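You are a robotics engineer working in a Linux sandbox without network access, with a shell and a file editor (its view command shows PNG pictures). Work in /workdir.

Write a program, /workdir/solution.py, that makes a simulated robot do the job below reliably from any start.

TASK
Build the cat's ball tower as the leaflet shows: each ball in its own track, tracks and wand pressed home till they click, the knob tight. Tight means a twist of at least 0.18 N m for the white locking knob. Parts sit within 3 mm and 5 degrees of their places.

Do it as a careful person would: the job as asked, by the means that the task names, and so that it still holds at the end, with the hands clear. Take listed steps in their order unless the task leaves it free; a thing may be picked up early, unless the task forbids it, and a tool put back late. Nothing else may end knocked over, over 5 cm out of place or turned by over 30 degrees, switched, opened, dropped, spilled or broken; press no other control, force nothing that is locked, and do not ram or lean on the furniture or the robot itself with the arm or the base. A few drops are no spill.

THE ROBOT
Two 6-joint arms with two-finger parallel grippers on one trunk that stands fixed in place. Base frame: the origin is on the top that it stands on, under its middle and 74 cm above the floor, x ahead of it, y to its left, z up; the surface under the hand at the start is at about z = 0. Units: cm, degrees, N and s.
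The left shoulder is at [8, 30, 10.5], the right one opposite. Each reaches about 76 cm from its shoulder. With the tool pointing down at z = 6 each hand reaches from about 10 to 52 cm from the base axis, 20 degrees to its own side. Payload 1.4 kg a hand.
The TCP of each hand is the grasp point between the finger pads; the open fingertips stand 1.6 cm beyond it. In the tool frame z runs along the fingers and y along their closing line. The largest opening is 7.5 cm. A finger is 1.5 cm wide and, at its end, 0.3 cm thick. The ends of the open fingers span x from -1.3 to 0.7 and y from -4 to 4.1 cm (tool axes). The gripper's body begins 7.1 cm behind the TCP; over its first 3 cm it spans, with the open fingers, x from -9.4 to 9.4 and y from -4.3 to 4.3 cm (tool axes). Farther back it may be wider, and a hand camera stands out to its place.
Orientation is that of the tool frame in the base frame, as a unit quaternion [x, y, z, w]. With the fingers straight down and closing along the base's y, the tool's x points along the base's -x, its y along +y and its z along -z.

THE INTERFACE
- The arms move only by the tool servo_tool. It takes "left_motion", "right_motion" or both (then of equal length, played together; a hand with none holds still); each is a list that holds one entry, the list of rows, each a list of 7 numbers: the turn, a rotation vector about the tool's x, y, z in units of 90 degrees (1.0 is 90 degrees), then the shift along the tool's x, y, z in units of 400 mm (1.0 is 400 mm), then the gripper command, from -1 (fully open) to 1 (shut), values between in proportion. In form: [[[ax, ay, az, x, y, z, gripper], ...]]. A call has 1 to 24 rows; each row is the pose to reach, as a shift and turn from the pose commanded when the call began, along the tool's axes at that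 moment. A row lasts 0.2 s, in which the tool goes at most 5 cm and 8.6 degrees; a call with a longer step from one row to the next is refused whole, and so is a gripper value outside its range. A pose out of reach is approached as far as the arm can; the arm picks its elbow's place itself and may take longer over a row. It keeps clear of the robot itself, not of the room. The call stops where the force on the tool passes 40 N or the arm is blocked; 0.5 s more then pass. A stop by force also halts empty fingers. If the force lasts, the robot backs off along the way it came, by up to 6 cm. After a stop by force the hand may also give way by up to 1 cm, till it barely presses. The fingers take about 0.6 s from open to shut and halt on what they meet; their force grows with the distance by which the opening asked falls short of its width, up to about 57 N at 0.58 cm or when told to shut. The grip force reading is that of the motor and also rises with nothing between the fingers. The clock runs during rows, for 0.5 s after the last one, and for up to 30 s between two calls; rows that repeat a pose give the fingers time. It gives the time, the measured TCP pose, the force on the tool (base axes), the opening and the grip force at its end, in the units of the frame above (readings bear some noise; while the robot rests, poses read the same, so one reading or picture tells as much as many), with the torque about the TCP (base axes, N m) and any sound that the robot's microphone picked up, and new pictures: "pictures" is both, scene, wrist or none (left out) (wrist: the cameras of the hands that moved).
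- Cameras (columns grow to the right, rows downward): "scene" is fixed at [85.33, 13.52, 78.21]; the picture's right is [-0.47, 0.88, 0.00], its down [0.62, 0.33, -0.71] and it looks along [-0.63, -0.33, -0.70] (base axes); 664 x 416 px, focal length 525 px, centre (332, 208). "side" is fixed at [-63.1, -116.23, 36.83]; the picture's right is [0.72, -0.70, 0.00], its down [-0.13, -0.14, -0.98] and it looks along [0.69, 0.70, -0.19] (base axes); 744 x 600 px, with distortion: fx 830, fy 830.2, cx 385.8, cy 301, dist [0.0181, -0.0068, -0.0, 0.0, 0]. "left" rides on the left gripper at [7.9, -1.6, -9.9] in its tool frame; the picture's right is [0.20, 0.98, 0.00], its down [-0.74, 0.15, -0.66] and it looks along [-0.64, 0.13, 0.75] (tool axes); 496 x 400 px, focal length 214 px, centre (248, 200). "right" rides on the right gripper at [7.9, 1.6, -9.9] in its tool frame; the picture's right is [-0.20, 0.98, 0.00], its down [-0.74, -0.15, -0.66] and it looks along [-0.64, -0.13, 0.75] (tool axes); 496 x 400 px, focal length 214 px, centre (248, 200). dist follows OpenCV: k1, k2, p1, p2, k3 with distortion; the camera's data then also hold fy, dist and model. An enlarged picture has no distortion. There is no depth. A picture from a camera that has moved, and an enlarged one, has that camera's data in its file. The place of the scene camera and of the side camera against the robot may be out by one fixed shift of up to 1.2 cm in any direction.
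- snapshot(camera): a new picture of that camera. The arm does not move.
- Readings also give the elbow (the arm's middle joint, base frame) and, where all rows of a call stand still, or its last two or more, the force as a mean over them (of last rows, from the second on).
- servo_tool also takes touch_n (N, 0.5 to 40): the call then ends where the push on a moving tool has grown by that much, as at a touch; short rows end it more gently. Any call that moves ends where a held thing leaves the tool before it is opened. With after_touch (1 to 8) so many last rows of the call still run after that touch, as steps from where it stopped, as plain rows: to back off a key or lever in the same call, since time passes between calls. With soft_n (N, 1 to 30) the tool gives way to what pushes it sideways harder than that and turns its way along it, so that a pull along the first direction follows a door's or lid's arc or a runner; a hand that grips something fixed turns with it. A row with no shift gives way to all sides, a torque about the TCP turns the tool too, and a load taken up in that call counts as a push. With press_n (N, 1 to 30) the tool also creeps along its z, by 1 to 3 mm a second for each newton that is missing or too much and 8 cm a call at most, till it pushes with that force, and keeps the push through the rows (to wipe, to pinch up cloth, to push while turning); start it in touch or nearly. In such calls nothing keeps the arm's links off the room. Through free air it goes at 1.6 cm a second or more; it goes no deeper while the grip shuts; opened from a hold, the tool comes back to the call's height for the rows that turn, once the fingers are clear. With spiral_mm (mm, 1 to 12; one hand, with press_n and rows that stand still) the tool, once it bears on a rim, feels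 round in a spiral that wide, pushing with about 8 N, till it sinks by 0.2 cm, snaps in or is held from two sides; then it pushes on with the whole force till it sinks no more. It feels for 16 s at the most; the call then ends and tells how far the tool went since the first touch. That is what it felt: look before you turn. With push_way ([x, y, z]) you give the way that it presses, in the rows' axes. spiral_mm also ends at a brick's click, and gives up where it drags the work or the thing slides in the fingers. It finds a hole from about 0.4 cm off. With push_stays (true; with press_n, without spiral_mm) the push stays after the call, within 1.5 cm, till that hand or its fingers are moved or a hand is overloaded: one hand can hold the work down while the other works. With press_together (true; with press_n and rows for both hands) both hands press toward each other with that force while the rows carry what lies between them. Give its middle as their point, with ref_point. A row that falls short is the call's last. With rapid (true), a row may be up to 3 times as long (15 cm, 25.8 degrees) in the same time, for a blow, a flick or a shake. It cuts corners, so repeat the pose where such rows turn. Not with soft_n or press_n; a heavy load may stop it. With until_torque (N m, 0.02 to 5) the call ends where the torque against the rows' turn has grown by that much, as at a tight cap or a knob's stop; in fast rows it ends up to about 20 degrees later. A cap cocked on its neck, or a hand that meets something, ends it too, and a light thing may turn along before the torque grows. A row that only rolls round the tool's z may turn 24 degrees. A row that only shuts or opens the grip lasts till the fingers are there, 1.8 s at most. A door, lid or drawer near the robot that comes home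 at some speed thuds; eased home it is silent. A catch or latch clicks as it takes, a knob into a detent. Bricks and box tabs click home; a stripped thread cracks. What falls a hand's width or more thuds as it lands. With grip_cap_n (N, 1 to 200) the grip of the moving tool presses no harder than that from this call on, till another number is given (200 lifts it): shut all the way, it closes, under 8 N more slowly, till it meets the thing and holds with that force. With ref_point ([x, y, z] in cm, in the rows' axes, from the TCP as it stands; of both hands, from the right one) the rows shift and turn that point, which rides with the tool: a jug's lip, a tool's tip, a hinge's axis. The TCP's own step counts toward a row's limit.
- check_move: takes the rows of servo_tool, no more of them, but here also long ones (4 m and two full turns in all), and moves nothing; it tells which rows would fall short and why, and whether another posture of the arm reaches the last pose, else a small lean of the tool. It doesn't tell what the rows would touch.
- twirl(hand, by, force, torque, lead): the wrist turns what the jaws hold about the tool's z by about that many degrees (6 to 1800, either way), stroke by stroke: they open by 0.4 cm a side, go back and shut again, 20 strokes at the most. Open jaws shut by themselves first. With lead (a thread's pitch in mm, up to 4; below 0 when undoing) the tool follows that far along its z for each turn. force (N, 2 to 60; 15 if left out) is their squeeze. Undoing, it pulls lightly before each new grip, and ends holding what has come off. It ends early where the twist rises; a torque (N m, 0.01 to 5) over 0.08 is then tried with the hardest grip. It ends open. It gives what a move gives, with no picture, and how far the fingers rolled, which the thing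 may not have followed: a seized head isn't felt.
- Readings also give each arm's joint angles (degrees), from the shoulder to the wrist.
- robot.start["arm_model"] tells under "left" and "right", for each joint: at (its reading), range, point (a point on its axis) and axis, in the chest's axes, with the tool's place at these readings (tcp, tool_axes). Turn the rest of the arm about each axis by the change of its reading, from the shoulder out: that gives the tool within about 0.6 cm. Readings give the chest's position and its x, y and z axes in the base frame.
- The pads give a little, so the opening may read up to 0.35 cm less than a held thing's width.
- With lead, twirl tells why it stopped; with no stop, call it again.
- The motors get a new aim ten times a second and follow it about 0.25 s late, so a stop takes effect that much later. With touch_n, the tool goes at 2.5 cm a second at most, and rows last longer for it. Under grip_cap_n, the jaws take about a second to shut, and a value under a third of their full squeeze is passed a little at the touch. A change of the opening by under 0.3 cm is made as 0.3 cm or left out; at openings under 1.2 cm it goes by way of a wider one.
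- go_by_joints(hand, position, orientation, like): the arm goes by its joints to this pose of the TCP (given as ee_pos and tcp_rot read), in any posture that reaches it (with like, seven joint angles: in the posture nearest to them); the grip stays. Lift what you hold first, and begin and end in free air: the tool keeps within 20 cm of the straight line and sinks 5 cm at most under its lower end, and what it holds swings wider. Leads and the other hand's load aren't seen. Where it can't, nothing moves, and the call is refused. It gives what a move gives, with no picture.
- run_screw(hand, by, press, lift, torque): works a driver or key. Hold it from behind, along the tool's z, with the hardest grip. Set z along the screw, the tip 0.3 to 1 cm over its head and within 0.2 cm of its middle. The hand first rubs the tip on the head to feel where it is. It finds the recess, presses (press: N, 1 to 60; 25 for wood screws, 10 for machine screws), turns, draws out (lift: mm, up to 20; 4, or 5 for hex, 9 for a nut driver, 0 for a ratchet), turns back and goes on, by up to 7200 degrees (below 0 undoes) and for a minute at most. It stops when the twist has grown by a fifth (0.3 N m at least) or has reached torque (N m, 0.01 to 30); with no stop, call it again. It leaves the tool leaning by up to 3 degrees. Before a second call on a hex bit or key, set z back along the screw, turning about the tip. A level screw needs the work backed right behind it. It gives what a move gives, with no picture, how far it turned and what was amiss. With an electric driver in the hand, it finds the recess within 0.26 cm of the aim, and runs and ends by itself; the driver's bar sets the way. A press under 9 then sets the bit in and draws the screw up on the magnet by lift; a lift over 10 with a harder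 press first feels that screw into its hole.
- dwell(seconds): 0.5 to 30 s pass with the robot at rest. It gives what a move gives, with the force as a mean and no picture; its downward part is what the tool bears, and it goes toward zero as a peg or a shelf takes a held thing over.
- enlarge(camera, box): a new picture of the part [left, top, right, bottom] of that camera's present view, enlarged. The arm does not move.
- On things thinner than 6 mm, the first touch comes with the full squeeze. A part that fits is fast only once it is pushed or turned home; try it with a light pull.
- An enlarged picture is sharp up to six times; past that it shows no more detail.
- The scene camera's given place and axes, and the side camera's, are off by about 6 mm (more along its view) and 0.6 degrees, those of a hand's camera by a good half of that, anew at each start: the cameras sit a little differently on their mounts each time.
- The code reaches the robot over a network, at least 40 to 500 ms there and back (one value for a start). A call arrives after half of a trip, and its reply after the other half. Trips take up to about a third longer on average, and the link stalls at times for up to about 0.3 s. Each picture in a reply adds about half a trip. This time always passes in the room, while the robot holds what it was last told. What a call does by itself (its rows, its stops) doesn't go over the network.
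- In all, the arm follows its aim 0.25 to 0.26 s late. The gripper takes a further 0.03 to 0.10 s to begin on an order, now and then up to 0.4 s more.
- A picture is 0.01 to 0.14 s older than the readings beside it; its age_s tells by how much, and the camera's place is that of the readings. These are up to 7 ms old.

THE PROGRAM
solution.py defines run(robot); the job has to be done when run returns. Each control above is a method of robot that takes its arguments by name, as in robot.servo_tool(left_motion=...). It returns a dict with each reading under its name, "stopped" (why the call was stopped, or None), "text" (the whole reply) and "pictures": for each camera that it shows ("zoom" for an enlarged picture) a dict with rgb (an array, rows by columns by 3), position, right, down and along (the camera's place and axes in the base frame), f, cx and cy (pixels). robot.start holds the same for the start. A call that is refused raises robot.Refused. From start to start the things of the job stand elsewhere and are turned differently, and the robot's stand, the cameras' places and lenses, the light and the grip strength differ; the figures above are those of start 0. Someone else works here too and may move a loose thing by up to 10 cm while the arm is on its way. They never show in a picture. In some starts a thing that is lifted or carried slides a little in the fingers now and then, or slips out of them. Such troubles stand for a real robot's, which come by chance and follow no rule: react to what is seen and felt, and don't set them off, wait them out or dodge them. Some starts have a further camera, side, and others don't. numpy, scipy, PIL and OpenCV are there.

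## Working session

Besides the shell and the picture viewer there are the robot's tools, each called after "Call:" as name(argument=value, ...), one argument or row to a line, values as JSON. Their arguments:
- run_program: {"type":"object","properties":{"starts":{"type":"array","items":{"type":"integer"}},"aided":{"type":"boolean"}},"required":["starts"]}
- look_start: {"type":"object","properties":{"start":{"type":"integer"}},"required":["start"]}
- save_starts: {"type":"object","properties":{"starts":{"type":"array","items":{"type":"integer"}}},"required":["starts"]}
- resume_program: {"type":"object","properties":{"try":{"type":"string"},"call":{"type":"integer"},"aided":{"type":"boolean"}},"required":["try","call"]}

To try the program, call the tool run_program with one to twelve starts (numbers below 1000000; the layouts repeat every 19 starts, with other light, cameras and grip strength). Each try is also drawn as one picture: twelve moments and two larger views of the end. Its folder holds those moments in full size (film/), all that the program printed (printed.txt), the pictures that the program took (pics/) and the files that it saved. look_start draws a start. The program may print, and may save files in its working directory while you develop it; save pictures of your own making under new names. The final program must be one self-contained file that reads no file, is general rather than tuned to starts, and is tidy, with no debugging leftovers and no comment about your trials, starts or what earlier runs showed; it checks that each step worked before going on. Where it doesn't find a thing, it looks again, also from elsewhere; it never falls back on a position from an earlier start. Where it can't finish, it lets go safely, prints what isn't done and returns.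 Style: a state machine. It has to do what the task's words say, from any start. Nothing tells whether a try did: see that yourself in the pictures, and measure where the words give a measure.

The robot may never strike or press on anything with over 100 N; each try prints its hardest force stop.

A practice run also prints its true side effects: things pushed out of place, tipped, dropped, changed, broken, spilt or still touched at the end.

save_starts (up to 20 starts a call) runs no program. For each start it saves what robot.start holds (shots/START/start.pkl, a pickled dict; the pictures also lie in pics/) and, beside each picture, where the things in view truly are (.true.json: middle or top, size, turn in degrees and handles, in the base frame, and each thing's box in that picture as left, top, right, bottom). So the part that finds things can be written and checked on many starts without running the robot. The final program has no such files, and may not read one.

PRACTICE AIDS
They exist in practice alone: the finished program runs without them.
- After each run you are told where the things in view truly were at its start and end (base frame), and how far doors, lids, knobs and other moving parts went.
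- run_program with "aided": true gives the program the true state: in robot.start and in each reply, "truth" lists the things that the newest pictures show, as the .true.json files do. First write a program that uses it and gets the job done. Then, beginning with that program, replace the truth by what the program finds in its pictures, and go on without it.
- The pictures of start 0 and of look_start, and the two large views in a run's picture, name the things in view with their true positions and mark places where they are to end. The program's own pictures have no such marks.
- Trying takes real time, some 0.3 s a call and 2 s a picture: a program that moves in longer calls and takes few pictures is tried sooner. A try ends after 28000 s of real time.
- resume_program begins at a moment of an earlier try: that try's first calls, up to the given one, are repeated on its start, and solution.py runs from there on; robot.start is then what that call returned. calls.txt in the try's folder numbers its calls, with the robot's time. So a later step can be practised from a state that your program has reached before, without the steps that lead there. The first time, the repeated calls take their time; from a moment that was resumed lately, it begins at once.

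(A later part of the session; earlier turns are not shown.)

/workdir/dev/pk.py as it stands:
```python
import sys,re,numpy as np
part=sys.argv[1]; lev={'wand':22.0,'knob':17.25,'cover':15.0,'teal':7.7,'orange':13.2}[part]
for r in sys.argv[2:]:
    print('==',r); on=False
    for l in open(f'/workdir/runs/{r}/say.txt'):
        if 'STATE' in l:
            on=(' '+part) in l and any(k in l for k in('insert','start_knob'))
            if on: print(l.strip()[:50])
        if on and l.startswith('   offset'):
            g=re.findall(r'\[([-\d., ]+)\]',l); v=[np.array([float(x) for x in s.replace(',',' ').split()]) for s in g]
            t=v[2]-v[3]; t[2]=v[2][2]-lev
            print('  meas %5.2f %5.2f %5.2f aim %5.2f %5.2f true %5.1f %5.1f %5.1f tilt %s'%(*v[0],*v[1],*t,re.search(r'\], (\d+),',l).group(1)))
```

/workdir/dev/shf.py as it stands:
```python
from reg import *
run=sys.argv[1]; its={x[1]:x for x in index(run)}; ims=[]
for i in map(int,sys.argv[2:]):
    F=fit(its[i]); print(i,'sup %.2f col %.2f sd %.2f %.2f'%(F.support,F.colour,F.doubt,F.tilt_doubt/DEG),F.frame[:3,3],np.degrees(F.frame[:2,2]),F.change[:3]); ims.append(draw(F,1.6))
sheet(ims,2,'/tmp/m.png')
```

```bash
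cd /workdir; awk '/^7[5-9][0-9] STATE/{p=1} p' runs/028_start108/say.txt | cut -c1-190 | head -40; echo; awk '/^5[0-9] STATE/{p=1} p' runs/028_start116/say.txt | cut -c1-190 | head -24; echo; awk '/STATE approach cover/{p=1} p' runs/028_start113/say.txt | cut -c1-190 | head -70
```

```text
755 STATE grasp wand left 50 0 t 1284.1
   SETTLE 758 grasp True calls 3 miss 0.26 within 0.15
760 STATE carry_over wand left 50 0 t 1292.3
  fit210 763 red3 sup 0.77 col 0.91 seen 0.85 sd 0.04 0.57 [25.77 15.1  21.09] axis [-2.74  0.86] chg [ 0.05  0.17 -0.08]
  fit211 763 blue1 sup 1.00 col 0.36 seen 0.05 sd 0.63 1.93 [25.12 15.01 -0.05] axis [-0.4  0.1] chg [-0.71  0.16 -0.42]
  fit212 763 white1 sup 0.28 col 0.85 seen 0.98 sd 0.15 0.28 [26.94 13.1   0.66] axis [ 0.02 -0.06] chg [ 1.11 -1.74  0.29]
!! 763 carry_over: the foot is not where it was
763 STATE search wand left 50 0 t 1300.1
  fit213 768 blue1 sup 0.51 col 0.97 seen 0.89 sd 0.35 0.55 [25.64 15.25 -0.03] axis [-0.65  0.41] chg [ 1.15 -0.04 -0.03]
  fit214 768 white1 sup 0.65 col 0.99 seen 1.22 sd 0.14 0.28 [25.46 15.04  0.08] axis [ 0.01 -0.09] chg [ 0.97 -0.25  0.08]
768 STATE carry_over wand left 50 0 t 1316.0
  fit215 772 red3 sup 0.79 col 0.91 seen 0.86 sd 0.03 0.56 [25.52 15.44 20.79] axis [-0.82 -1.2 ] chg [ 0.05  0.14 -0.07]
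  fit216 772 blue1 sup 0.84 col 0.12 seen 0.11 sd 0.41 1.84 [24.94 14.88  0.07] axis [-0.05  0.13] chg [-0.53 -0.13 -0.01]
  fit217 772 white1 sup 0.80 col 1.00 seen 0.69 sd 0.11 0.28 [24.81 14.97  0.18] axis [0.03 0.07] chg [-0.66 -0.04  0.1 ]
   offset [0.7  0.45 3.21] aim [0. 0.] [('wand', [25.6, 16.1, 25.3], 2, -72.0), ('foot', [25.3, 15.5, 3.0], 0, 145.0)]
772 STATE align wand left 50 0 t 1331.7
   SETTLE 775 align False calls 3 miss 0.97 within 0.12
  fit218 776 red3 sup 0.77 col 0.91 seen 0.86 sd 0.04 0.59 [24.84 14.72 18.75] axis [ 1.09 -1.27] chg [-0.02  0.08 -0.01]
  fit219 776 blue1 sup 0.98 col 0.34 seen 0.30 sd 0.16 1.45 [24.89 15.    0.02] axis [ 0.39 -0.29] chg [ 0.08  0.01 -0.16]
  fit220 776 white1 sup 0.81 col 0.99 seen 0.90 sd 0.09 0.23 [24.93 14.99  0.04] axis [ 0.02 -0.04] chg [-0.09  0.08  0.02]
   offset [-0.09 -0.26  1.31] aim [0. 0.] [('wand', [25.1, 15.3, 23.3], 1, -74.0), ('foot', [25.3, 15.5, 3.0], 0, 145.0)]
  fit221 780 red3 sup 0.79 col 0.91 seen 0.85 sd 0.04 0.61 [24.84 14.99 19.06] axis [-0.76  0.38] chg [-0.   -0.01  0.03]
  fit222 780 blue1 sup 0.92 col 0.31 seen 0.28 sd 0.16 1.46 [24.99 15.04  0.08] axis [-0.08 -0.21] chg [0.05 0.07 0.04]
  fit223 780 white1 sup 0.82 col 0.99 seen 0.92 sd 0.09 0.23 [24.87 15.09  0.14] axis [ 0.08 -0.07] chg [-0.1   0.11  0.06]
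   offset [-0.05 -0.08  1.52] aim [0. 0.] [('wand', [24.9, 15.6, 23.6], 1, -73.0), ('foot', [25.3, 15.5, 3.0], 0, 145.0)]
780 STATE insert wand left 50 0 t 1341.8
  fit224 782 red3 sup 0.72 col 0.88 seen 0.86 sd 0.04 0.63 [25.13 15.02 17.93] axis [ 0.03 -0.15] chg [-0.   -0.02  0.  ]
  fit225 782 blue1 sup 0.92 col 0.41 seen 0.38 sd 0.10 0.47 [25.02 15.03  0.01] axis [ 0.52 -0.06] chg [ 0.12 -0.03 -0.13]
  fit226 782 white1 sup 0.77 col 1.00 seen 0.93 sd 0.07 0.22 [25.06 15.02  0.03] axis [-0.03  0.08] chg [-0.12  0.    0.03]
   offset [ 0.08 -0.03  0.5 ] aim [0. 0.] [('wand', [25.3, 15.6, 22.5], 0, -73.0), ('foot', [25.3, 15.5, 3.0], 0, 145.0)]
782 STATE press_home wand left 50 0 t 1345.6
783    call {} [ 0.16 -0.01  0.13] [-0.19 -0.03] F [ 0.9 -2.5  5.4] M [ 0.03  0.09 -0.06] gap 2.21  [('wand', [25.3, 15.5, 22.1], 1, -73.0), ('foot', [25.3, 15.5, 3.0], 0, 145.0)]
784    call {} [ 0.07 -0.01  0.06] [ 0.03 -0.15] F [-1.4 -0.1  0.7] M [-0.04 -0.04 -0.05] gap 2.21  [('wand', [25.3, 15.5, 22.1], 1, -73.0), ('foot', [25.3, 15.5, 3.0], 0, 145.0)]
785    call {} [ 0.03 -0.02 -0.  ] [ 0.12 -0.23] F [ 0.2 -0.9  7. ] M [-0.01 -0.01 -0.07] gap 2.21  [('wand', [25.3, 15.6, 22.1], 1, -73.0), ('foot', [25.3, 15.5, 3.0], 0, 145.0)]
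786    call {} [ 0.02  0.03 -0.13] [ 0.34 -0.52] F [ 1.4 -1.3  9.9] M [-0.04 -0.03 -0.07] gap 2.21  [('wand', [25.3, 15.6, 22.1], 1, -73.0), ('foot', [25.3, 15.5, 3.0], 0, 145.0)]
787    call {} [-0.05  0.13 -0.4 ] [ 0.36 -0.48] F [-0.6 -1.5 14.1] M [ 0.02  0.   -0.02] gap 2.21  [('wand', [25.2, 15.6, 22.0], 1, -73.0), ('foot', [25.3, 15.5, 3.0], 0, 145.0)]
788    call {} [-0.12  0.07 -0.6 ] [ 0.39 -0.21] F [ 0.5  1.1 17.7] M [ 0.08  0.05 -0.02] gap 2.21 heard: snap [('wand', [25.2, 15.6, 22.0], 1, -73.0), ('foot', [25.3, 15.5, 3.0], 0, 145.0)]
789    call {} [ 0.2  -0.15 -0.1 ] [-0.6  0.7] F [-1.8  0.3 -1.8] M [0.1  0.15 0.08] gap 2.21  [('wand', [25.3, 15.6, 22.0], 1, -73.0), ('foot', [25.3, 15.5, 3.0], 0, 145.0)]
789 STATE release wand left 50 0 t 1357.3
791 STATE verify wand left 50 0 t 1360.5

53 STATE lay_ball yellow ball left 32 0 t 124.7
54 STATE release yellow ball left 32 0 t 127.7
56 STATE verify yellow ball left 32 0 t 131.8
!! 57 verify: the yellow ball is not seen in its place
57 STATE search yellow ball left 32 0 t 131.8
  fit44 60 yellow1 sup 0.69 col 0.93 seen 0.60 sd 0.03 0.30 [22.82 12.6   0.58] axis [-0. -0.] chg [-0.11 -0.02 -0.14]
60 STATE choose yellow ball left 32 0 t 135.9
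60 STATE choose yellow ball left 32 0 t 135.9
60 STATE approach teal track left 8 25 t 135.9
  fit45 62 teal1 sup 0.61 col 0.99 seen 8.91 sd 0.00 0.07 [25.02 31.94  0.59] axis [ 0.26 -0.99] chg [-1.47 -0.33  0.15]
  fit46 64 teal1 sup 0.62 col 0.99 seen 8.36 sd 0.00 0.07 [24.98 31.86  0.5 ] axis [ 0.26 -0.26] chg [-0.61 -0.49 -0.04]
  fit47 66 teal1 sup 0.58 col 0.98 seen 6.87 sd 0.00 0.07 [24.96 31.83  0.47] axis [ 0.12 -0.06] chg [-0.62 -0.55 -0.01]
66 STATE grasp teal track left 8 25 t 149.8
68 STATE carry_over teal track left 8 0 t 155.2
  fit48 70 teal1 sup 0.63 col 0.90 seen 6.25 sd 0.00 0.08 [28.16  7.77  8.23] axis [-1.35  0.1 ] chg [ 0.13 -0.01  0.06]
  fit49 70 purple1 sup 0.44 col 0.61 seen 1.05 sd 0.02 0.24 [27.46  7.55 -0.14] axis [-0.02  0.01] chg [-0.24 -0.12 -0.16]
   offset [0.7  0.23 3.47] aim [0. 0.] [('teal', [29.2, 8.3, 11.4], 2, -164.0), ('foot', [28.8, 8.1, 3.0], 0, -22.0)]
70 STATE align teal track left 8 0 t 160.5
   SETTLE 73 align True calls 3 miss 0.24 within 0.12
  fit50 74 teal1 sup 0.63 col 0.91 seen 6.25 sd 0.00 0.08 [27.51  7.37  6.62] axis [0.01 0.08] chg [0.02 0.01 0.02]
  fit51 74 purple1 sup 0.48 col 0.62 seen 1.15 sd 0.01 0.24 [27.42  7.56 -0.2 ] axis [0.05 0.04] chg [-0.04  0.01 -0.07]
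   offset [ 0.09 -0.19  1.92] aim [0. 0.] [('teal', [28.7, 7.9, 9.8], 1, -165.0), ('foot', [28.8, 8.1, 3.0], 0, -22.0)]
  fit52 78 teal1 sup 0.62 col 0.91 seen 6.25 sd 0.00 0.08 [27.29  7.74  6.03] axis [ 0.37 -0.2 ] chg [-0.07  0.01 -0.  ]
  fit53 78 purple1 sup 0.49 col 0.62 seen 1.33 sd 0.01 0.23 [27.5   7.73 -0.26] axis [0.08 0.04] chg [ 0.07  0.17 -0.06]

173 STATE approach cover right 18 0 t 284.9
  fit86 176 blue1 sup 0.73 col 0.99 seen 2.31 sd 0.01 0.13 [35.51 10.46  0.66] axis [-0.01 -0.18] chg [-0.58  0.06  0.46]
  fit87 179 blue1 sup 0.72 col 0.98 seen 2.24 sd 0.01 0.12 [35.56 10.32  0.63] axis [ 0.01 -0.19] chg [-0.25 -0.38  0.13]
  fit88 181 blue1 sup 0.75 col 0.98 seen 2.09 sd 0.01 0.12 [35.68 10.21  0.54] axis [ 0.08 -0.17] chg [-0.19 -0.39  0.  ]
181 STATE grasp cover right 18 0 t 297.5
184 STATE carry_over cover right 18 0 t 303.7
185    call {} [ 6.56 34.12  1.98] [ -7.41 -10.06] F [ 1.1  0.6 -0.3] M [ 0.02  0.01 -0.02] gap 0.0 stopped in row 8 (right hand): the held thing left the tool; the commanded pose is now the
!! 185 carry_over: the cover is not in the fingers
185 STATE let_go cover right 18 0 t 306.8
187 STATE choose cover right 18 0 t 310.5
187 STATE search cover right 18 0 t 310.5
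  fit89 191 purple3 sup 0.54 col 0.95 seen 12.50 sd 0.01 0.06 [ 29.38 -23.72  -0.14] axis [0.4  0.17] chg [ 1.16 -0.03 -0.14]
  fit90 192 white1 sup 0.25 col 0.03 seen 1.24 sd 0.21 0.29 [ 44.72 -17.99   0.49] axis [ 0.01 -0.01] chg [1.78 1.04 0.09]
  fit91 195 blue1 sup 0.72 col 0.99 seen 2.38 sd 0.01 0.15 [35.75 10.5   0.37] axis [ 0.03 -0.06] chg [-0.29  0.41 -0.03]
  fit92 199 white1 sup 0.61 col 1.00 seen 1.16 sd 0.03 0.26 [ 26.39 -61.31   0.49] axis [-0.01  0.02] chg [0.07 0.04 0.09]
  fit93 200 red3 sup 0.32 col 0.33 seen 0.83 sd 0.08 0.24 [ 34.45 -62.86   0.92] axis [-0.04 -0.12] chg [ 2.85 -1.92  0.22]
  fit94 200 red3 sup 0.30 col 0.33 seen 0.83 sd 0.08 0.26 [ 34.3  -62.71   1.18] axis [0.13 0.  ] chg [ 2.84 -1.91  0.48]
  fit95 200 red3 sup 0.33 col 0.52 seen 0.76 sd 0.09 0.46 [ 33.84 -62.22   2.51] axis [ 0.26 -1.04] chg [ 2.24 -1.28  1.81]
  fit96 203 red3 sup 0.75 col 0.94 seen 1.25 sd 0.03 0.17 [ 35.87 -63.75   0.4 ] axis [0.41 0.03] chg [ 0.13 -0.15 -0.3 ]
203 STATE choose cover right 18 0 t 336.6
203 STATE approach cover right 16 0 t 336.6
  fit97 206 blue1 sup 0.73 col 0.99 seen 2.31 sd 0.01 0.14 [35.83 10.37  0.39] axis [-0.07  0.11] chg [-0.23  0.15  0.01]
  fit98 209 blue1 sup 0.71 col 0.99 seen 2.23 sd 0.01 0.13 [35.95 10.29  0.54] axis [ 0.01 -0.2 ] chg [-0.19  0.18  0.15]
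  fit99 212 blue1 sup 0.75 col 0.98 seen 2.07 sd 0.01 0.12 [35.94 10.27  0.47] axis [-0.05 -0.14] chg [ 0.26  0.26 -0.03]
212 STATE grasp cover right 16 0 t 354.8
214 STATE carry_over cover right 16 0 t 359.7
215    call {} [ 6.86 34.22 -1.69] [-6.33 -8.81] F [-0.8  0.3  0.4] M [-0.02 -0.04 -0.02] gap 0.0 stopped in row 5 (right hand): the held thing left the tool; the commanded pose is now the m
!! 215 carry_over: the cover is not in the fingers
215 STATE let_go cover right 16 0 t 362.2
217 STATE choose cover right 16 0 t 365.8
217 STATE search cover right 16 0 t 365.8
  fit100 220 purple3 sup 0.53 col 0.94 seen 12.49 sd 0.01 0.06 [ 29.47 -23.86  -0.06] axis [0.17 0.26] chg [ 0.54 -0.17 -0.06]
  fit101 221 white1 sup 0.24 col 0.03 seen 1.24 sd 0.23 0.29 [ 44.87 -18.32   0.5 ] axis [ 0.02 -0.03] chg [1.73 0.9  0.1 ]
  fit102 224 blue1 sup 0.73 col 0.99 seen 2.39 sd 0.01 0.14 [35.75 10.41  0.36] axis [ 0.08 -0.08] chg [-0.29  0.32 -0.04]
  fit103 228 white1 sup 0.61 col 1.00 seen 1.16 sd 0.03 0.25 [ 26.39 -61.24   0.5 ] axis [0.03 0.  ] chg [-0.12 -0.08  0.1 ]
  fit104 229 red3 sup 0.18 col 0.07 seen 0.91 sd 0.08 0.27 [ 33.77 -62.28   0.84] axis [0.02 0.06] chg [ 2.31 -1.48  0.14]
  fit105 229 red3 sup 0.18 col 0.07 seen 0.91 sd 0.08 0.27 [ 33.77 -62.28   0.84] axis [0.02 0.06] chg [ 2.31 -1.48  0.14]
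  fit106 229 red3 sup 0.32 col 0.33 seen 0.87 sd 0.08 0.50 [ 33.6  -62.     2.39] axis [0.99 0.41] chg [ 2.13 -1.2   1.69]
  fit107 232 red3 sup 0.76 col 0.93 seen 1.25 sd 0.03 0.16 [ 35.88 -63.71   0.36] axis [0.4  0.03] chg [ 0.14 -0.24 -0.34]
232 STATE choose cover right 16 0 t 391.0
232 STATE approach cover right 16 0 t 391.0
  fit108 235 blue1 sup 0.72 col 0.99 seen 2.32 sd 0.01 0.14 [35.82 10.29  0.34] axis [-0.05  0.15] chg [-0.25  0.16 -0.02]
   SETTLE 238 approach True calls 3 miss 0.37 within 0.20
  fit109 239 blue1 sup 0.71 col 0.99 seen 2.27 sd 0.01 0.13 [35.79 10.32  0.38] axis [ 0.13 -0.13] chg [-0.34  0.28  0.03]
  fit110 242 blue1 sup 0.72 col 0.98 seen 2.08 sd 0.01 0.12 [35.73 10.32  0.49] axis [-0.02 -0.15] chg [0.2  0.27 0.1 ]
242 STATE grasp cover right 16 0 t 410.9
244 STATE carry_over cover right 16 0 t 415.8
  fit111 247 blue1 sup 0.64 col 0.90 seen 1.70 sd 0.01 0.16 [ 29.07 -24.09  18.74] axis [-0.02 -0.16] chg [-0.14 -0.06 -0.25]
  fit112 247 purple3 sup 0.56 col 0.98 seen 4.98 sd 0.02 0.12 [ 29.52 -23.75  -0.01] axis [-0.    0.08] chg [ 0.02  0.03 -0.  ]
   offset [-0.45 -0.37  4.65] aim [0. 0.] [('cover', [29.3, -23.5, 19.8], 0, -143.0), ('foot', [29.8, -23.1, 3.0], 0, 140.0)]
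247 STATE align cover right 16 0 t 423.0
   SETTLE 250 align True calls 3 miss 0.23 within 0.12
  fit113 251 blue1 sup 0.64 col 0.90 seen 1.70 sd 0.01 0.16 [ 29.68 -23.68  17.76] axis [0.56 0.01] chg [ 0.   -0.01 -0.  ]
  fit114 251 purple3 sup 0.55 col 0.99 seen 4.43 sd 0.02 0.13 [ 29.48 -23.58  -0.05] axis [0.15 0.06] chg [-0.04  0.13 -0.04]
   offset [ 0.15 -0.11  3.71] aim [0. 0.] [('cover', [29.9, -23.2, 18.8], 1, -143.0), ('foot', [29.8, -23.1, 3.0], 0, 140.0)]
  fit115 253 blue1 sup 0.62 col 0.91 seen 1.69 sd 0.01 0.16 [ 29.54 -23.52  17.4 ] axis [-0.05 -0.09] chg [ 0.04 -0.   -0.01]
  fit116 253 purple3 sup 0.53 col 0.99 seen 4.59 sd 0.02 0.13 [ 29.54 -23.58  -0.01] axis [-0.04  0.01] chg [ 0.01 -0.01  0.01]
   offset [0.02 0.06 3.31] aim [0. 0.] [('cover', [29.8, -23.1, 18.4], 0, -142.0), ('foot', [29.8, -23.1, 3.0], 0, 140.0)]
253 STATE insert cover right 16 0 t 430.8
  fit117 255 blue1 sup 0.60 col 0.92 seen 1.69 sd 0.01 0.16 [ 29.47 -23.51  16.08] axis [ 0.03 -0.02] chg [-0.03  0.03  0.02]
  fit118 255 purple3 sup 0.53 col 0.97 seen 4.52 sd 0.02 0.11 [ 29.5  -23.56  -0.03] axis [-0.04  0.01] chg [-0.03  0.01 -0.02]
   offset [-0.02  0.05  2.01] aim [0. 0.] [('cover', [29.8, -23.1, 17.1], 0, -142.0), ('foot', [29.8, -23.1, 3.0], 0, 140.0)]
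255 STATE lay_cover cover right 16 0 t 434.9
  fit119 257 blue1 sup 0.61 col 0.92 seen 1.68 sd 0.01 0.16 [ 29.49 -23.56  14.01] axis [0.02 0.12] chg [-0.01 -0.05  0.01]
  fit120 257 purple3 sup 0.49 col 0.97 seen 4.60 sd 0.02 0.09 [ 29.5  -23.58  -0.04] axis [-0.12 -0.05] chg [ 0.01 -0.02 -0.03]
   offset [ 0.02  0.04 -0.05] aim [-0.02  0.05] [('cover', [29.8, -23.1, 15.0], 0, -142.0), ('foot', [29.8, -23.1, 3.0], 0, 140.0)]
258 STATE release cover right 16 0 t 442.1
260 STATE verify cover right 16 0 t 445.2
  fit121 261 blue1 sup 0.70 col 0.95 seen 2.22 sd 0.01 0.14 [ 29.48 -23.51  14.01] axis [0.03 0.19] chg [ 0.01  0.09 -0.08]
  fit122 261 purple3 sup 0.47 col 0.98 seen 4.02 sd 0.02 0.12 [ 29.45 -23.56  -0.03] axis [ 0.1  -0.02] chg [-0.02  0.04 -0.01]
```

```bash
cd /workdir; awk '/STATE carry_over wand/{p=1} p' runs/028_start109/say.txt | grep -v '  fit' | cut -c1-170 | head -70; grep -B3 -A10 'fit73 ' runs/028_start117/say.txt | cut -c1-170
```

```text
513 STATE carry_over wand right 40 0 t 1080.6
   offset [-0.3   0.33  2.87] aim [0. 0.] [('wand', [28.3, -23.7, 25.1], 1, -26.0), ('foot', [29.1, -23.9, 3.0], 0, 26.0)]
516 STATE align wand right 40 0 t 1089.5
   SETTLE 519 align True calls 3 miss 0.40 within 0.12
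   offset [-0.13  0.05  1.9 ] aim [0. 0.] [('wand', [28.8, -23.8, 23.9], 1, -27.0), ('foot', [29.1, -23.9, 3.0], 0, 26.0)]
   offset [-0.02 -0.    1.55] aim [0. 0.] [('wand', [28.9, -23.9, 23.6], 0, -27.0), ('foot', [29.1, -23.9, 3.0], 0, 26.0)]
523 STATE insert wand right 40 0 t 1100.7
   offset [0.38 0.01 0.76] aim [0. 0.] [('wand', [29.0, -23.9, 22.9], 0, -27.0), ('foot', [29.1, -23.9, 3.0], 0, 26.0)]
   offset [0.02 0.1  0.92] aim [-0.03  0.  ] [('wand', [28.9, -23.8, 22.9], 2, -27.0), ('foot', [29.1, -23.9, 3.0], 0, 26.0)]
   offset [0.02 0.07 0.99] aim [ 0.   -0.03] [('wand', [29.0, -23.8, 22.9], 2, -27.0), ('foot', [29.1, -23.9, 3.0], 0, 26.0)]
   offset [-0.05  0.04  1.01] aim [-0.03 -0.06] [('wand', [29.0, -23.9, 22.9], 2, -27.0), ('foot', [29.1, -23.9, 3.0], 0, 26.0)]
   offset [-0.14 -0.17  0.99] aim [ 0.   -0.09] [('wand', [29.0, -24.1, 22.9], 3, -28.0), ('foot', [29.1, -23.9, 3.0], 0, 26.0)]
   offset [ 0.07 -0.1   1.02] aim [ 0.   -0.09] [('wand', [29.1, -24.0, 22.9], 2, -27.0), ('foot', [29.1, -23.9, 3.0], 0, 26.0)]
   offset [ 0.11 -0.05  0.99] aim [-0.03 -0.06] [('wand', [29.1, -23.9, 22.9], 2, -27.0), ('foot', [29.1, -23.9, 3.0], 0, 26.0)]
   offset [0.03 0.02 1.04] aim [-0.06 -0.06] [('wand', [29.1, -23.9, 22.9], 3, -27.0), ('foot', [29.1, -23.9, 3.0], 0, 26.0)]
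   offset [-0.22 -0.04  0.97] aim [-0.06 -0.06] [('wand', [28.9, -23.9, 22.9], 4, -27.0), ('foot', [29.1, -23.9, 3.0], 0, 26.0)]
   SETTLE 554 insert True calls 3 miss 0.25 within 0.10
   offset [ 0.18 -0.06  1.01] aim [-0.06 -0.06] [('wand', [29.2, -24.0, 22.9], 3, -28.0), ('foot', [29.1, -23.9, 3.0], 0, 26.0)]
   offset [-0.52 -0.26  1.31] aim [-0.06 -0.06] [('wand', [29.1, -24.1, 22.9], 4, -28.0), ('foot', [29.1, -23.9, 3.0], 0, 26.0)]
   offset [0.61 0.05 0.14] aim [-0.06 -0.06] [('wand', [29.4, -23.8, 22.3], 3, -27.0), ('foot', [29.1, -23.9, 3.0], 0, 26.0)]
   offset [0.26 0.28 1.06] aim [-0.06 -0.06] [('wand', [29.3, -23.6, 22.9], 2, -27.0), ('foot', [29.1, -23.9, 3.0], 0, 26.0)]
   offset [-0.39 -0.12  1.2 ] aim [-0.06 -0.06] [('wand', [29.1, -23.9, 22.9], 3, -28.0), ('foot', [29.1, -23.9, 3.0], 0, 26.0)]
   offset [-0.   -0.1   1.12] aim [-0.03 -0.09] [('wand', [29.3, -23.9, 22.9], 1, -28.0), ('foot', [29.1, -23.9, 3.0], 0, 26.0)]
   offset [0.63 0.06 0.12] aim [-0.03 -0.09] [('wand', [29.4, -23.9, 22.2], 3, -28.0), ('foot', [29.1, -23.9, 3.0], 0, 26.0)]
!! 582 insert: the wand does not find its seat
582 STATE align wand right 40 0 t 1223.1
   offset [-0.49 -0.06  2.13] aim [-0.03 -0.09] [('wand', [29.2, -23.8, 23.8], 5, -28.0), ('foot', [29.1, -23.9, 3.0], 0, 26.0)]
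   offset [ 0.18 -0.01  1.2 ] aim [-0.03 -0.09] [('wand', [29.4, -23.9, 23.1], 3, -28.0), ('foot', [29.1, -23.9, 3.0], 0, 26.0)]
   offset [-0.41 -0.15  1.47] aim [-0.03 -0.09] [('wand', [29.1, -23.9, 23.2], 3, -28.0), ('foot', [29.1, -23.9, 3.0], 0, 26.0)]
   offset [-0.13  0.01  1.51] aim [-0.03 -0.09] [('wand', [29.5, -23.8, 23.1], 3, -28.0), ('foot', [29.1, -23.9, 3.0], 0, 26.0)]
597 STATE insert wand right 40 0 t 1244.6
   offset [-0.2   0.01  1.22] aim [-0.03 -0.09] [('wand', [29.3, -23.9, 22.9], 2, -28.0), ('foot', [29.1, -23.9, 3.0], 0, 26.0)]
   offset [ 0.08 -0.07  1.02] aim [-0.03 -0.09] [('wand', [29.3, -23.9, 22.8], 2, -28.0), ('foot', [29.1, -23.9, 3.0], 0, 26.0)]
   offset [ 0.03 -0.02  0.27] aim [-0.06 -0.06] [('wand', [29.3, -23.9, 22.1], 3, -28.0), ('foot', [29.1, -23.9, 3.0], 0, 26.0)]
607 STATE press_home wand right 40 0 t 1265.4
608    call {} [ 0.1  -0.01  0.22] [-0.33 -0.42] F [ 1.  -0.3  6.6] M [0.05 0.16 0.  ] gap 2.21  [('wand', [29.3, -23.9, 22.1], 2, -28.0), ('foot', [29.1, -23.9, 3.0], 0,
609    call {} [0.04 0.   0.19] [-0.18 -0.36] F [-0.1 -3.1  0.4] M [ 0.03 -0.1   0.06] gap 2.21  [('wand', [29.3, -23.8, 22.1], 2, -28.0), ('foot', [29.1, -23.9, 3.0], 0,
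610    call {} [ 0.   -0.07  0.11] [-0.07 -0.39] F [0.  0.2 4.9] M [-0.05 -0.11 -0.03] gap 2.21  [('wand', [29.3, -23.8, 22.1], 2, -28.0), ('foot', [29.1, -23.9, 3.0], 0,
611    call {} [ 0.   -0.1  -0.05] [ 0.32 -0.25] F [0.  0.2 9.9] M [ 0.02 -0.11  0.  ] gap 2.21  [('wand', [29.3, -23.8, 22.1], 2, -28.0), ('foot', [29.1, -23.9, 3.0], 0,
612    call {} [-0.09 -0.06 -0.25] [ 0.31 -0.16] F [ 1.8 -0.6 12.8] M [-0.05 -0.03  0.01] gap 2.21  [('wand', [29.2, -23.9, 22.0], 1, -28.0), ('foot', [29.1, -23.9, 3.0],
613    call {} [-0.21 -0.07 -0.34] [-0.1 -0.2] F [ 1.1 -1.3 16.5] M [-0.07  0.04  0.01] gap 2.21  [('wand', [29.2, -23.9, 22.0], 0, -28.0), ('foot', [29.1, -23.9, 3.0], 0
614    call {} [-0.31 -0.22 -0.69] [ 0.51 -0.08] F [-0.8 -0.4 17.7] M [-0.03 -0.15 -0.02] gap 2.21 heard: snap [('wand', [29.2, -23.9, 22.0], 0, -28.0), ('foot', [29.1, -
615    call {} [ 0.09 -0.03 -0.01] [-1.14 -0.66] F [-2.6 -1.2 -2. ] M [ 0.01 -0.17  0.01] gap 2.21  [('wand', [29.2, -23.9, 22.0], 0, -28.0), ('foot', [29.2, -23.9, 3.0],
615 STATE release wand right 40 0 t 1282.1
617 STATE verify wand right 40 0 t 1286.1
618 STATE choose wand right 40 0 t 1286.1
618 STATE finish None right 40 0 t 1286.1
!! 620 The ball tower is built.
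  fit70 123 orange1 sup 0.46 col 0.98 seen 6.01 sd 0.01 0.12 [ 24.13 -22.11  11.59] axis [-0.11  0.18] chg [-0.    0.02  0.04]
  fit71 123 orange1 sup 0.43 col 0.98 seen 6.00 sd 0.01 0.16 [ 24.13 -22.11  11.6 ] axis [-0.17  0.08] chg [0.31 0.15 0.03]
  fit72 123 orange1 sup 0.45 col 0.98 seen 6.01 sd 0.01 0.12 [ 24.14 -22.11  11.59] axis [-0.24  0.14] chg [-0.3  -0.12  0.03]
  fit73 123 orange1 sup 0.24 col 0.98 seen 5.54 sd 0.01 0.25 [ 23.93 -22.2   11.72] axis [11.8   5.05] chg [0.46 0.21 0.08]
  fit74 123 orange1 sup 0.29 col 0.96 seen 6.06 sd 0.01 0.12 [ 24.24 -22.06  11.87] axis [-9.72 -3.37] chg [-0.56 -0.23  0.25]
  fit75 123 orange1 sup 0.22 col 0.98 seen 5.63 sd 0.01 0.28 [ 23.81 -22.23  11.51] axis [15.14  6.22] chg [ 0.73  0.36 -0.28]
  fit76 123 orange1 sup 0.24 col 0.97 seen 6.55 sd 0.01 0.15 [ 24.42 -21.94  11.17] axis [-17.55  -4.96] chg [-0.78 -0.28 -0.57]
  fit77 123 purple2 sup 0.44 col 0.97 seen 3.21 sd 0.01 0.14 [ 24.1  -21.97   0.08] axis [-0.01  0.12] chg [0.01 0.05 0.03]
   offset [ 0.03 -0.15  2.01] aim [0. 0.] [('orange', [23.8, -22.0, 15.2], 0, -14.0), ('foot', [23.7, -21.9, 3.0], 0, -168.0)]
  fit78 127 orange1 sup 0.46 col 0.98 seen 6.01 sd 0.01 0.12 [ 24.01 -21.85  10.96] axis [ 0.25 -0.19] chg [-0.02  0.06 -0.02]
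  fit79 127 orange1 sup 0.43 col 0.98 seen 6.00 sd 0.01 0.16 [ 24.01 -21.85  10.97] axis [ 0.1  -0.26] chg [ 0.29  0.2  -0.03]
  fit80 127 orange1 sup 0.45 col 0.98 seen 6.01 sd 0.01 0.12 [ 24.02 -21.86  10.95] axis [ 0.19 -0.19] chg [-0.31 -0.08 -0.03]
  fit81 127 orange1 sup 0.26 col 0.98 seen 5.54 sd 0.01 0.25 [ 23.82 -21.96  11.07] axis [11.79  4.88] chg [0.45 0.25 0.  ]
  fit82 127 orange1 sup 0.29 col 0.96 seen 6.11 sd 0.01 0.13 [ 24.13 -21.82  11.26] axis [-10.05  -3.97] chg [-0.56 -0.19  0.22]
```

```bash
cd /workdir; awk '/STATE carry_over wand/{p=1} p' runs/028_start109/say.txt | grep -v 'blue1' | cut -c1-170 | head -64; cd dev; python pk.py wand 028_start10{2,8,9} 028_start11{0,1,2,3,4,5,6,7} | tail -30
```

```text
513 STATE carry_over wand right 40 0 t 1080.6
  fit156 516 red3 sup 0.70 col 0.86 seen 0.85 sd 0.04 0.88 [ 28.66 -23.39  20.27] axis [-0.7  -1.03] chg [ 0.18  0.08 -0.16]
  fit158 516 white1 sup 0.67 col 1.00 seen 1.18 sd 0.09 0.25 [ 29.08 -23.68   0.07] axis [-0.07 -0.05] chg [-0.07  0.01  0.1 ]
   offset [-0.3   0.33  2.87] aim [0. 0.] [('wand', [28.3, -23.7, 25.1], 1, -26.0), ('foot', [29.1, -23.9, 3.0], 0, 26.0)]
516 STATE align wand right 40 0 t 1089.5
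   SETTLE 519 align True calls 3 miss 0.40 within 0.12
  fit159 520 red3 sup 0.71 col 0.84 seen 0.85 sd 0.04 0.77 [ 28.97 -23.65  19.36] axis [0.57 0.43] chg [-0.21 -0.05  0.19]
  fit161 520 white1 sup 0.73 col 1.00 seen 1.11 sd 0.08 0.25 [ 29.14 -23.69   0.07] axis [-0.08 -0.08] chg [-0.06  0.02  0.08]
   offset [-0.13  0.05  1.9 ] aim [0. 0.] [('wand', [28.8, -23.8, 23.9], 1, -27.0), ('foot', [29.1, -23.9, 3.0], 0, 26.0)]
  fit162 523 red3 sup 0.65 col 0.83 seen 0.86 sd 0.04 0.76 [ 29.09 -23.74  19.02] axis [-0.96 -0.68] chg [-0.01  0.02  0.04]
  fit164 523 white1 sup 0.65 col 1.00 seen 1.05 sd 0.08 0.27 [ 29.15 -23.7    0.09] axis [-0.08 -0.09] chg [-0.08  0.02  0.1 ]
   offset [-0.02 -0.    1.55] aim [0. 0.] [('wand', [28.9, -23.9, 23.6], 0, -27.0), ('foot', [29.1, -23.9, 3.0], 0, 26.0)]
523 STATE insert wand right 40 0 t 1100.7
  fit165 525 red3 sup 0.71 col 0.85 seen 0.87 sd 0.04 0.89 [ 29.56 -23.68  18.16] axis [-2.63  0.19] chg [ 0.34 -0.   -0.19]
  fit167 525 white1 sup 0.74 col 1.00 seen 0.92 sd 0.09 0.26 [ 29.21 -23.67   0.01] axis [-0.1  -0.06] chg [-0.01  0.03  0.03]
   offset [0.38 0.01 0.76] aim [0. 0.] [('wand', [29.0, -23.9, 22.9], 0, -27.0), ('foot', [29.1, -23.9, 3.0], 0, 26.0)]
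  fit168 528 red3 sup 0.71 col 0.84 seen 0.88 sd 0.04 0.74 [ 29.41 -23.6   18.16] axis [-1.19 -0.55] chg [ 0.22  0.04 -0.21]
  fit170 528 white1 sup 0.64 col 1.00 seen 0.90 sd 0.09 0.27 [ 29.2  -23.71   0.04] axis [-0.11 -0.05] chg [-0.02  0.    0.05]
   offset [0.02 0.1  0.92] aim [-0.03  0.  ] [('wand', [28.9, -23.8, 22.9], 2, -27.0), ('foot', [29.1, -23.9, 3.0], 0, 26.0)]
  fit171 531 red3 sup 0.66 col 0.84 seen 0.88 sd 0.04 0.85 [ 29.53 -23.63  18.18] axis [-1.52 -0.43] chg [ 0.28  0.04 -0.25]
  fit173 531 white1 sup 0.65 col 1.00 seen 0.91 sd 0.09 0.27 [ 29.23 -23.71   0.05] axis [-0.1  -0.08] chg [-0.04  0.02  0.06]
   offset [0.02 0.07 0.99] aim [ 0.   -0.03] [('wand', [29.0, -23.8, 22.9], 2, -27.0), ('foot', [29.1, -23.9, 3.0], 0, 26.0)]
  fit174 534 red3 sup 0.68 col 0.83 seen 0.87 sd 0.04 0.76 [ 29.47 -23.65  18.19] axis [-1.81 -0.35] chg [ 0.25  0.02 -0.26]
  fit176 534 white1 sup 0.66 col 1.00 seen 0.91 sd 0.09 0.27 [ 29.23 -23.71   0.05] axis [-0.1  -0.07] chg [-0.03  0.01  0.05]
   offset [-0.05  0.04  1.01] aim [-0.03 -0.06] [('wand', [29.0, -23.9, 22.9], 2, -27.0), ('foot', [29.1, -23.9, 3.0], 0, 26.0)]
  fit177 537 red3 sup 0.69 col 0.84 seen 0.86 sd 0.04 0.73 [ 29.34 -23.8   18.18] axis [-0.29 -0.41] chg [ 0.2   0.03 -0.27]
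  fit179 537 white1 sup 0.63 col 1.00 seen 0.91 sd 0.09 0.27 [ 29.2  -23.65   0.06] axis [-0.1  -0.07] chg [-0.04  0.01  0.06]
   offset [-0.14 -0.17  0.99] aim [ 0.   -0.09] [('wand', [29.0, -24.1, 22.9], 3, -28.0), ('foot', [29.1, -23.9, 3.0], 0, 26.0)]
  fit180 541 red3 sup 0.68 col 0.84 seen 0.86 sd 0.04 0.90 [ 29.61 -23.69  18.18] axis [-1.19 -0.11] chg [ 0.33  0.01 -0.23]
  fit182 541 white1 sup 0.70 col 1.00 seen 0.92 sd 0.09 0.26 [ 29.25 -23.62   0.03] axis [-0.12 -0.1 ] chg [-0.01  0.03  0.04]
   offset [ 0.07 -0.1   1.02] aim [ 0.   -0.09] [('wand', [29.1, -24.0, 22.9], 2, -27.0), ('foot', [29.1, -23.9, 3.0], 0, 26.0)]
  fit183 545 red3 sup 0.68 col 0.84 seen 0.85 sd 0.04 0.83 [ 29.59 -23.64  18.21] axis [-1.92 -0.39] chg [ 0.25  0.04 -0.27]
  fit185 545 white1 sup 0.68 col 1.00 seen 0.92 sd 0.09 0.26 [ 29.2  -23.62   0.05] axis [-0.11 -0.11] chg [-0.02  0.03  0.04]
   offset [ 0.11 -0.05  0.99] aim [-0.03 -0.06] [('wand', [29.1, -23.9, 22.9], 2, -27.0), ('foot', [29.1, -23.9, 3.0], 0, 26.0)]
  fit186 548 red3 sup 0.69 col 0.83 seen 0.88 sd 0.04 0.81 [ 29.58 -23.64  18.23] axis [-2.35 -0.38] chg [ 0.35  0.03 -0.2 ]
  fit188 548 white1 sup 0.73 col 1.00 seen 0.91 sd 0.09 0.26 [ 29.26 -23.68   0.03] axis [-0.1  -0.09] chg [-0.    0.02  0.03]
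   offset [0.03 0.02 1.04] aim [-0.06 -0.06] [('wand', [29.1, -23.9, 22.9], 3, -27.0), ('foot', [29.1, -23.9, 3.0], 0, 26.0)]
  fit189 551 red3 sup 0.66 col 0.83 seen 0.85 sd 0.04 0.73 [ 29.27 -23.7   18.2 ] axis [-0.1   0.22] chg [ 0.18  0.04 -0.27]
  fit191 551 white1 sup 0.69 col 1.00 seen 0.91 sd 0.09 0.26 [ 29.24 -23.68   0.05] axis [-0.1  -0.08] chg [-0.03  0.02  0.05]
   offset [-0.22 -0.04  0.97] aim [-0.06 -0.06] [('wand', [28.9, -23.9, 22.9], 4, -27.0), ('foot', [29.1, -23.9, 3.0], 0, 26.0)]
   SETTLE 554 insert True calls 3 miss 0.25 within 0.10
  fit192 556 red3 sup 0.73 col 0.83 seen 0.85 sd 0.04 0.82 [ 29.71 -23.73  18.21] axis [-1.91 -0.63] chg [ 0.26  0.03 -0.21]
  fit194 556 white1 sup 0.72 col 1.00 seen 0.93 sd 0.09 0.26 [ 29.26 -23.68   0.04] axis [-0.13 -0.06] chg [-0.01  0.01  0.04]
   offset [ 0.18 -0.06  1.01] aim [-0.06 -0.06] [('wand', [29.2, -24.0, 22.9], 3, -28.0), ('foot', [29.1, -23.9, 3.0], 0, 26.0)]
  fit195 559 red3 sup 0.68 col 0.81 seen 0.85 sd 0.03 0.63 [ 29.01 -23.87  18.51] axis [ 0.03 -0.07] chg [-0.26 -0.05  0.05]
  fit197 559 white1 sup 0.70 col 1.00 seen 0.92 sd 0.09 0.26 [ 29.26 -23.63   0.04] axis [-0.1  -0.07] chg [-0.02  0.01  0.04]
   offset [-0.52 -0.26  1.31] aim [-0.06 -0.06] [('wand', [29.1, -24.1, 22.9], 4, -28.0), ('foot', [29.1, -23.9, 3.0], 0, 26.0)]
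  fit198 563 red3 sup 0.65 col 0.81 seen 0.85 sd 0.04 0.89 [ 29.77 -23.54  17.61] axis [-1.07  0.1 ] chg [ 0.43  0.06 -0.27]
  fit200 563 white1 sup 0.68 col 1.00 seen 0.93 sd 0.08 0.26 [ 29.2  -23.57   0.06] axis [-0.12 -0.08] chg [-0.02  0.03  0.05]
   offset [0.61 0.05 0.14] aim [-0.06 -0.06] [('wand', [29.4, -23.8, 22.3], 3, -27.0), ('foot', [29.1, -23.9, 3.0], 0, 26.0)]
  fit201 567 red3 sup 0.71 col 0.84 seen 0.84 sd 0.04 0.78 [ 29.84 -23.35  18.22] axis [-2.23 -0.77] chg [ 0.39  0.07 -0.31]
  fit203 567 white1 sup 0.68 col 1.00 seen 0.99 sd 0.08 0.25 [ 29.22 -23.69   0.06] axis [-0.12 -0.05] chg [-0.03  0.02  0.06]
   offset [0.26 0.28 1.06] aim [-0.06 -0.06] [('wand', [29.3, -23.6, 22.9], 2, -27.0), ('foot', [29.1, -23.9, 3.0], 0, 26.0)]
  fit204 571 red3 sup 0.72 col 0.83 seen 0.84 sd 0.04 0.77 [ 29.19 -23.73  18.38] axis [0.62 0.1 ] chg [-0.04 -0.01 -0.08]
  fit206 571 white1 sup 0.74 col 1.00 seen 0.93 sd 0.09 0.26 [ 29.28 -23.63   0.03] axis [-0.11 -0.08] chg [-0.    0.02  0.02]
   offset [-0.39 -0.12  1.2 ] aim [-0.06 -0.06] [('wand', [29.1, -23.9, 22.9], 3, -28.0), ('foot', [29.1, -23.9, 3.0], 0, 26.0)]
  fit207 575 red3 sup 0.70 col 0.80 seen 0.84 sd 0.03 0.64 [ 29.34 -23.75  18.46] axis [-2.39 -0.47] chg [-0.16 -0.05  0.04]
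  fit209 575 white1 sup 0.75 col 1.00 seen 0.93 sd 0.08 0.24 [ 29.26 -23.65   0.03] axis [-0.15 -0.08] chg [-0.02  0.02  0.04]
   offset [-0.   -0.1   1.12] aim [-0.03 -0.09] [('wand', [29.3, -23.9, 22.9], 1, -28.0), ('foot', [29.1, -23.9, 3.0], 0, 26.0)]
  fit210 579 red3 sup 0.71 col 0.80 seen 0.85 sd 0.04 0.84 [ 29.84 -23.61  17.54] axis [-1.17 -0.08] chg [ 0.54  0.07 -0.34]
  fit212 579 white1 sup 0.71 col 1.00 seen 0.92 sd 0.08 0.26 [ 29.26 -23.65   0.01] axis [-0.11 -0.08] chg [0.   0.02 0.01]
   offset [0.63 0.06 0.12] aim [-0.03 -0.09] [('wand', [29.4, -23.9, 22.2], 3, -28.0), ('foot', [29.1, -23.9, 3.0], 0, 26.0)]
!! 582 insert: the wand does not find its seat
582 STATE align wand right 40 0 t 1223.1
== 028_start112
533 STATE insert wand right 40 0 t 923.8
  meas -0.18  0.29  0.92 aim  0.00  0.00 true  -0.5   0.4   0.9 tilt 1
  meas  0.20  0.04  0.82 aim  0.00  0.00 true  -0.2   0.1   0.9 tilt 1
  meas -0.01 -0.19  0.95 aim  0.00 -0.06 true  -0.2  -0.1   0.9 tilt 1
  meas  0.08 -0.01  0.15 aim  0.00 -0.06 true   0.0   0.0   0.1 tilt 0
== 028_start113
563 STATE insert wand right 38 0 t 919.9
  meas  0.15  0.06  0.67 aim  0.00  0.00 true  -0.3  -0.1   0.9 tilt 2
  meas -0.23 -0.01  1.13 aim  0.03  0.00 true  -0.1   0.0   0.9 tilt 2
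  meas  0.00 -0.02  0.25 aim  0.03  0.00 true   0.1  -0.1   0.1 tilt 2
== 028_start114
504 STATE insert wand right 42 0 t 868.2
  meas  0.36  0.06  0.19 aim  0.00  0.00 true   0.1   0.0   0.3 tilt 1
== 028_start115
494 STATE insert wand right 40 0 t 932.2
  meas -0.17 -0.07  0.90 aim  0.00  0.00 true  -0.3  -0.3   0.9 tilt 1
  meas -0.22 -0.08  1.13 aim  0.00  0.00 true  -0.1   0.0   0.9 tilt 1
  meas  0.12  0.30  0.79 aim  0.00  0.00 true   0.1   0.1   0.8 tilt 1
  meas  0.06  0.07  0.17 aim  0.00 -0.03 true   0.1   0.0   0.1 tilt 1
== 028_start116
571 STATE insert wand right 36 0 t 1122.6
  meas -0.25 -0.10  0.87 aim  0.00  0.00 true  -0.4  -0.3   0.9 tilt 1
  meas -0.10 -0.03  0.96 aim  0.00  0.00 true  -0.2  -0.1   0.9 tilt 1
  meas -0.00  0.01  0.16 aim  0.03  0.00 true  -0.1   0.0   0.1 tilt 1
== 028_start117
504 STATE insert wand right 44 0 t 935.5
  meas  0.14  0.08  0.89 aim  0.00  0.00 true  -0.3  -0.1   0.9 tilt 1
  meas  0.21  0.02  0.90 aim -0.03 -0.06 true   0.0  -0.1   0.8 tilt 1
  meas -0.01  0.00  0.24 aim -0.06 -0.03 true   0.0   0.0   0.1 tilt 1
```

```bash
cd /workdir/dev; python shf.py 028_start109 192 195 198 204
```

```text
192 sup 0.70 col 0.82 sd 0.03 0.56 [ 29.19 -23.78  18.45] [ 0.28 -0.74] [-0.26 -0.01  0.04]
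195 sup 0.70 col 0.82 sd 0.03 0.53 [ 29.02 -23.86  18.47] [ 1.05 -0.12] [-0.26 -0.04  0.01]
198 sup 0.57 col 0.81 sd 0.04 0.84 [ 29.76 -23.53  17.62] [-1.04  0.01] [ 0.43  0.07 -0.27]
204 sup 0.73 col 0.83 sd 0.04 0.56 [ 29.12 -23.72  18.4 ] [ 1.43 -0.37] [-0.12  0.01 -0.06]
```

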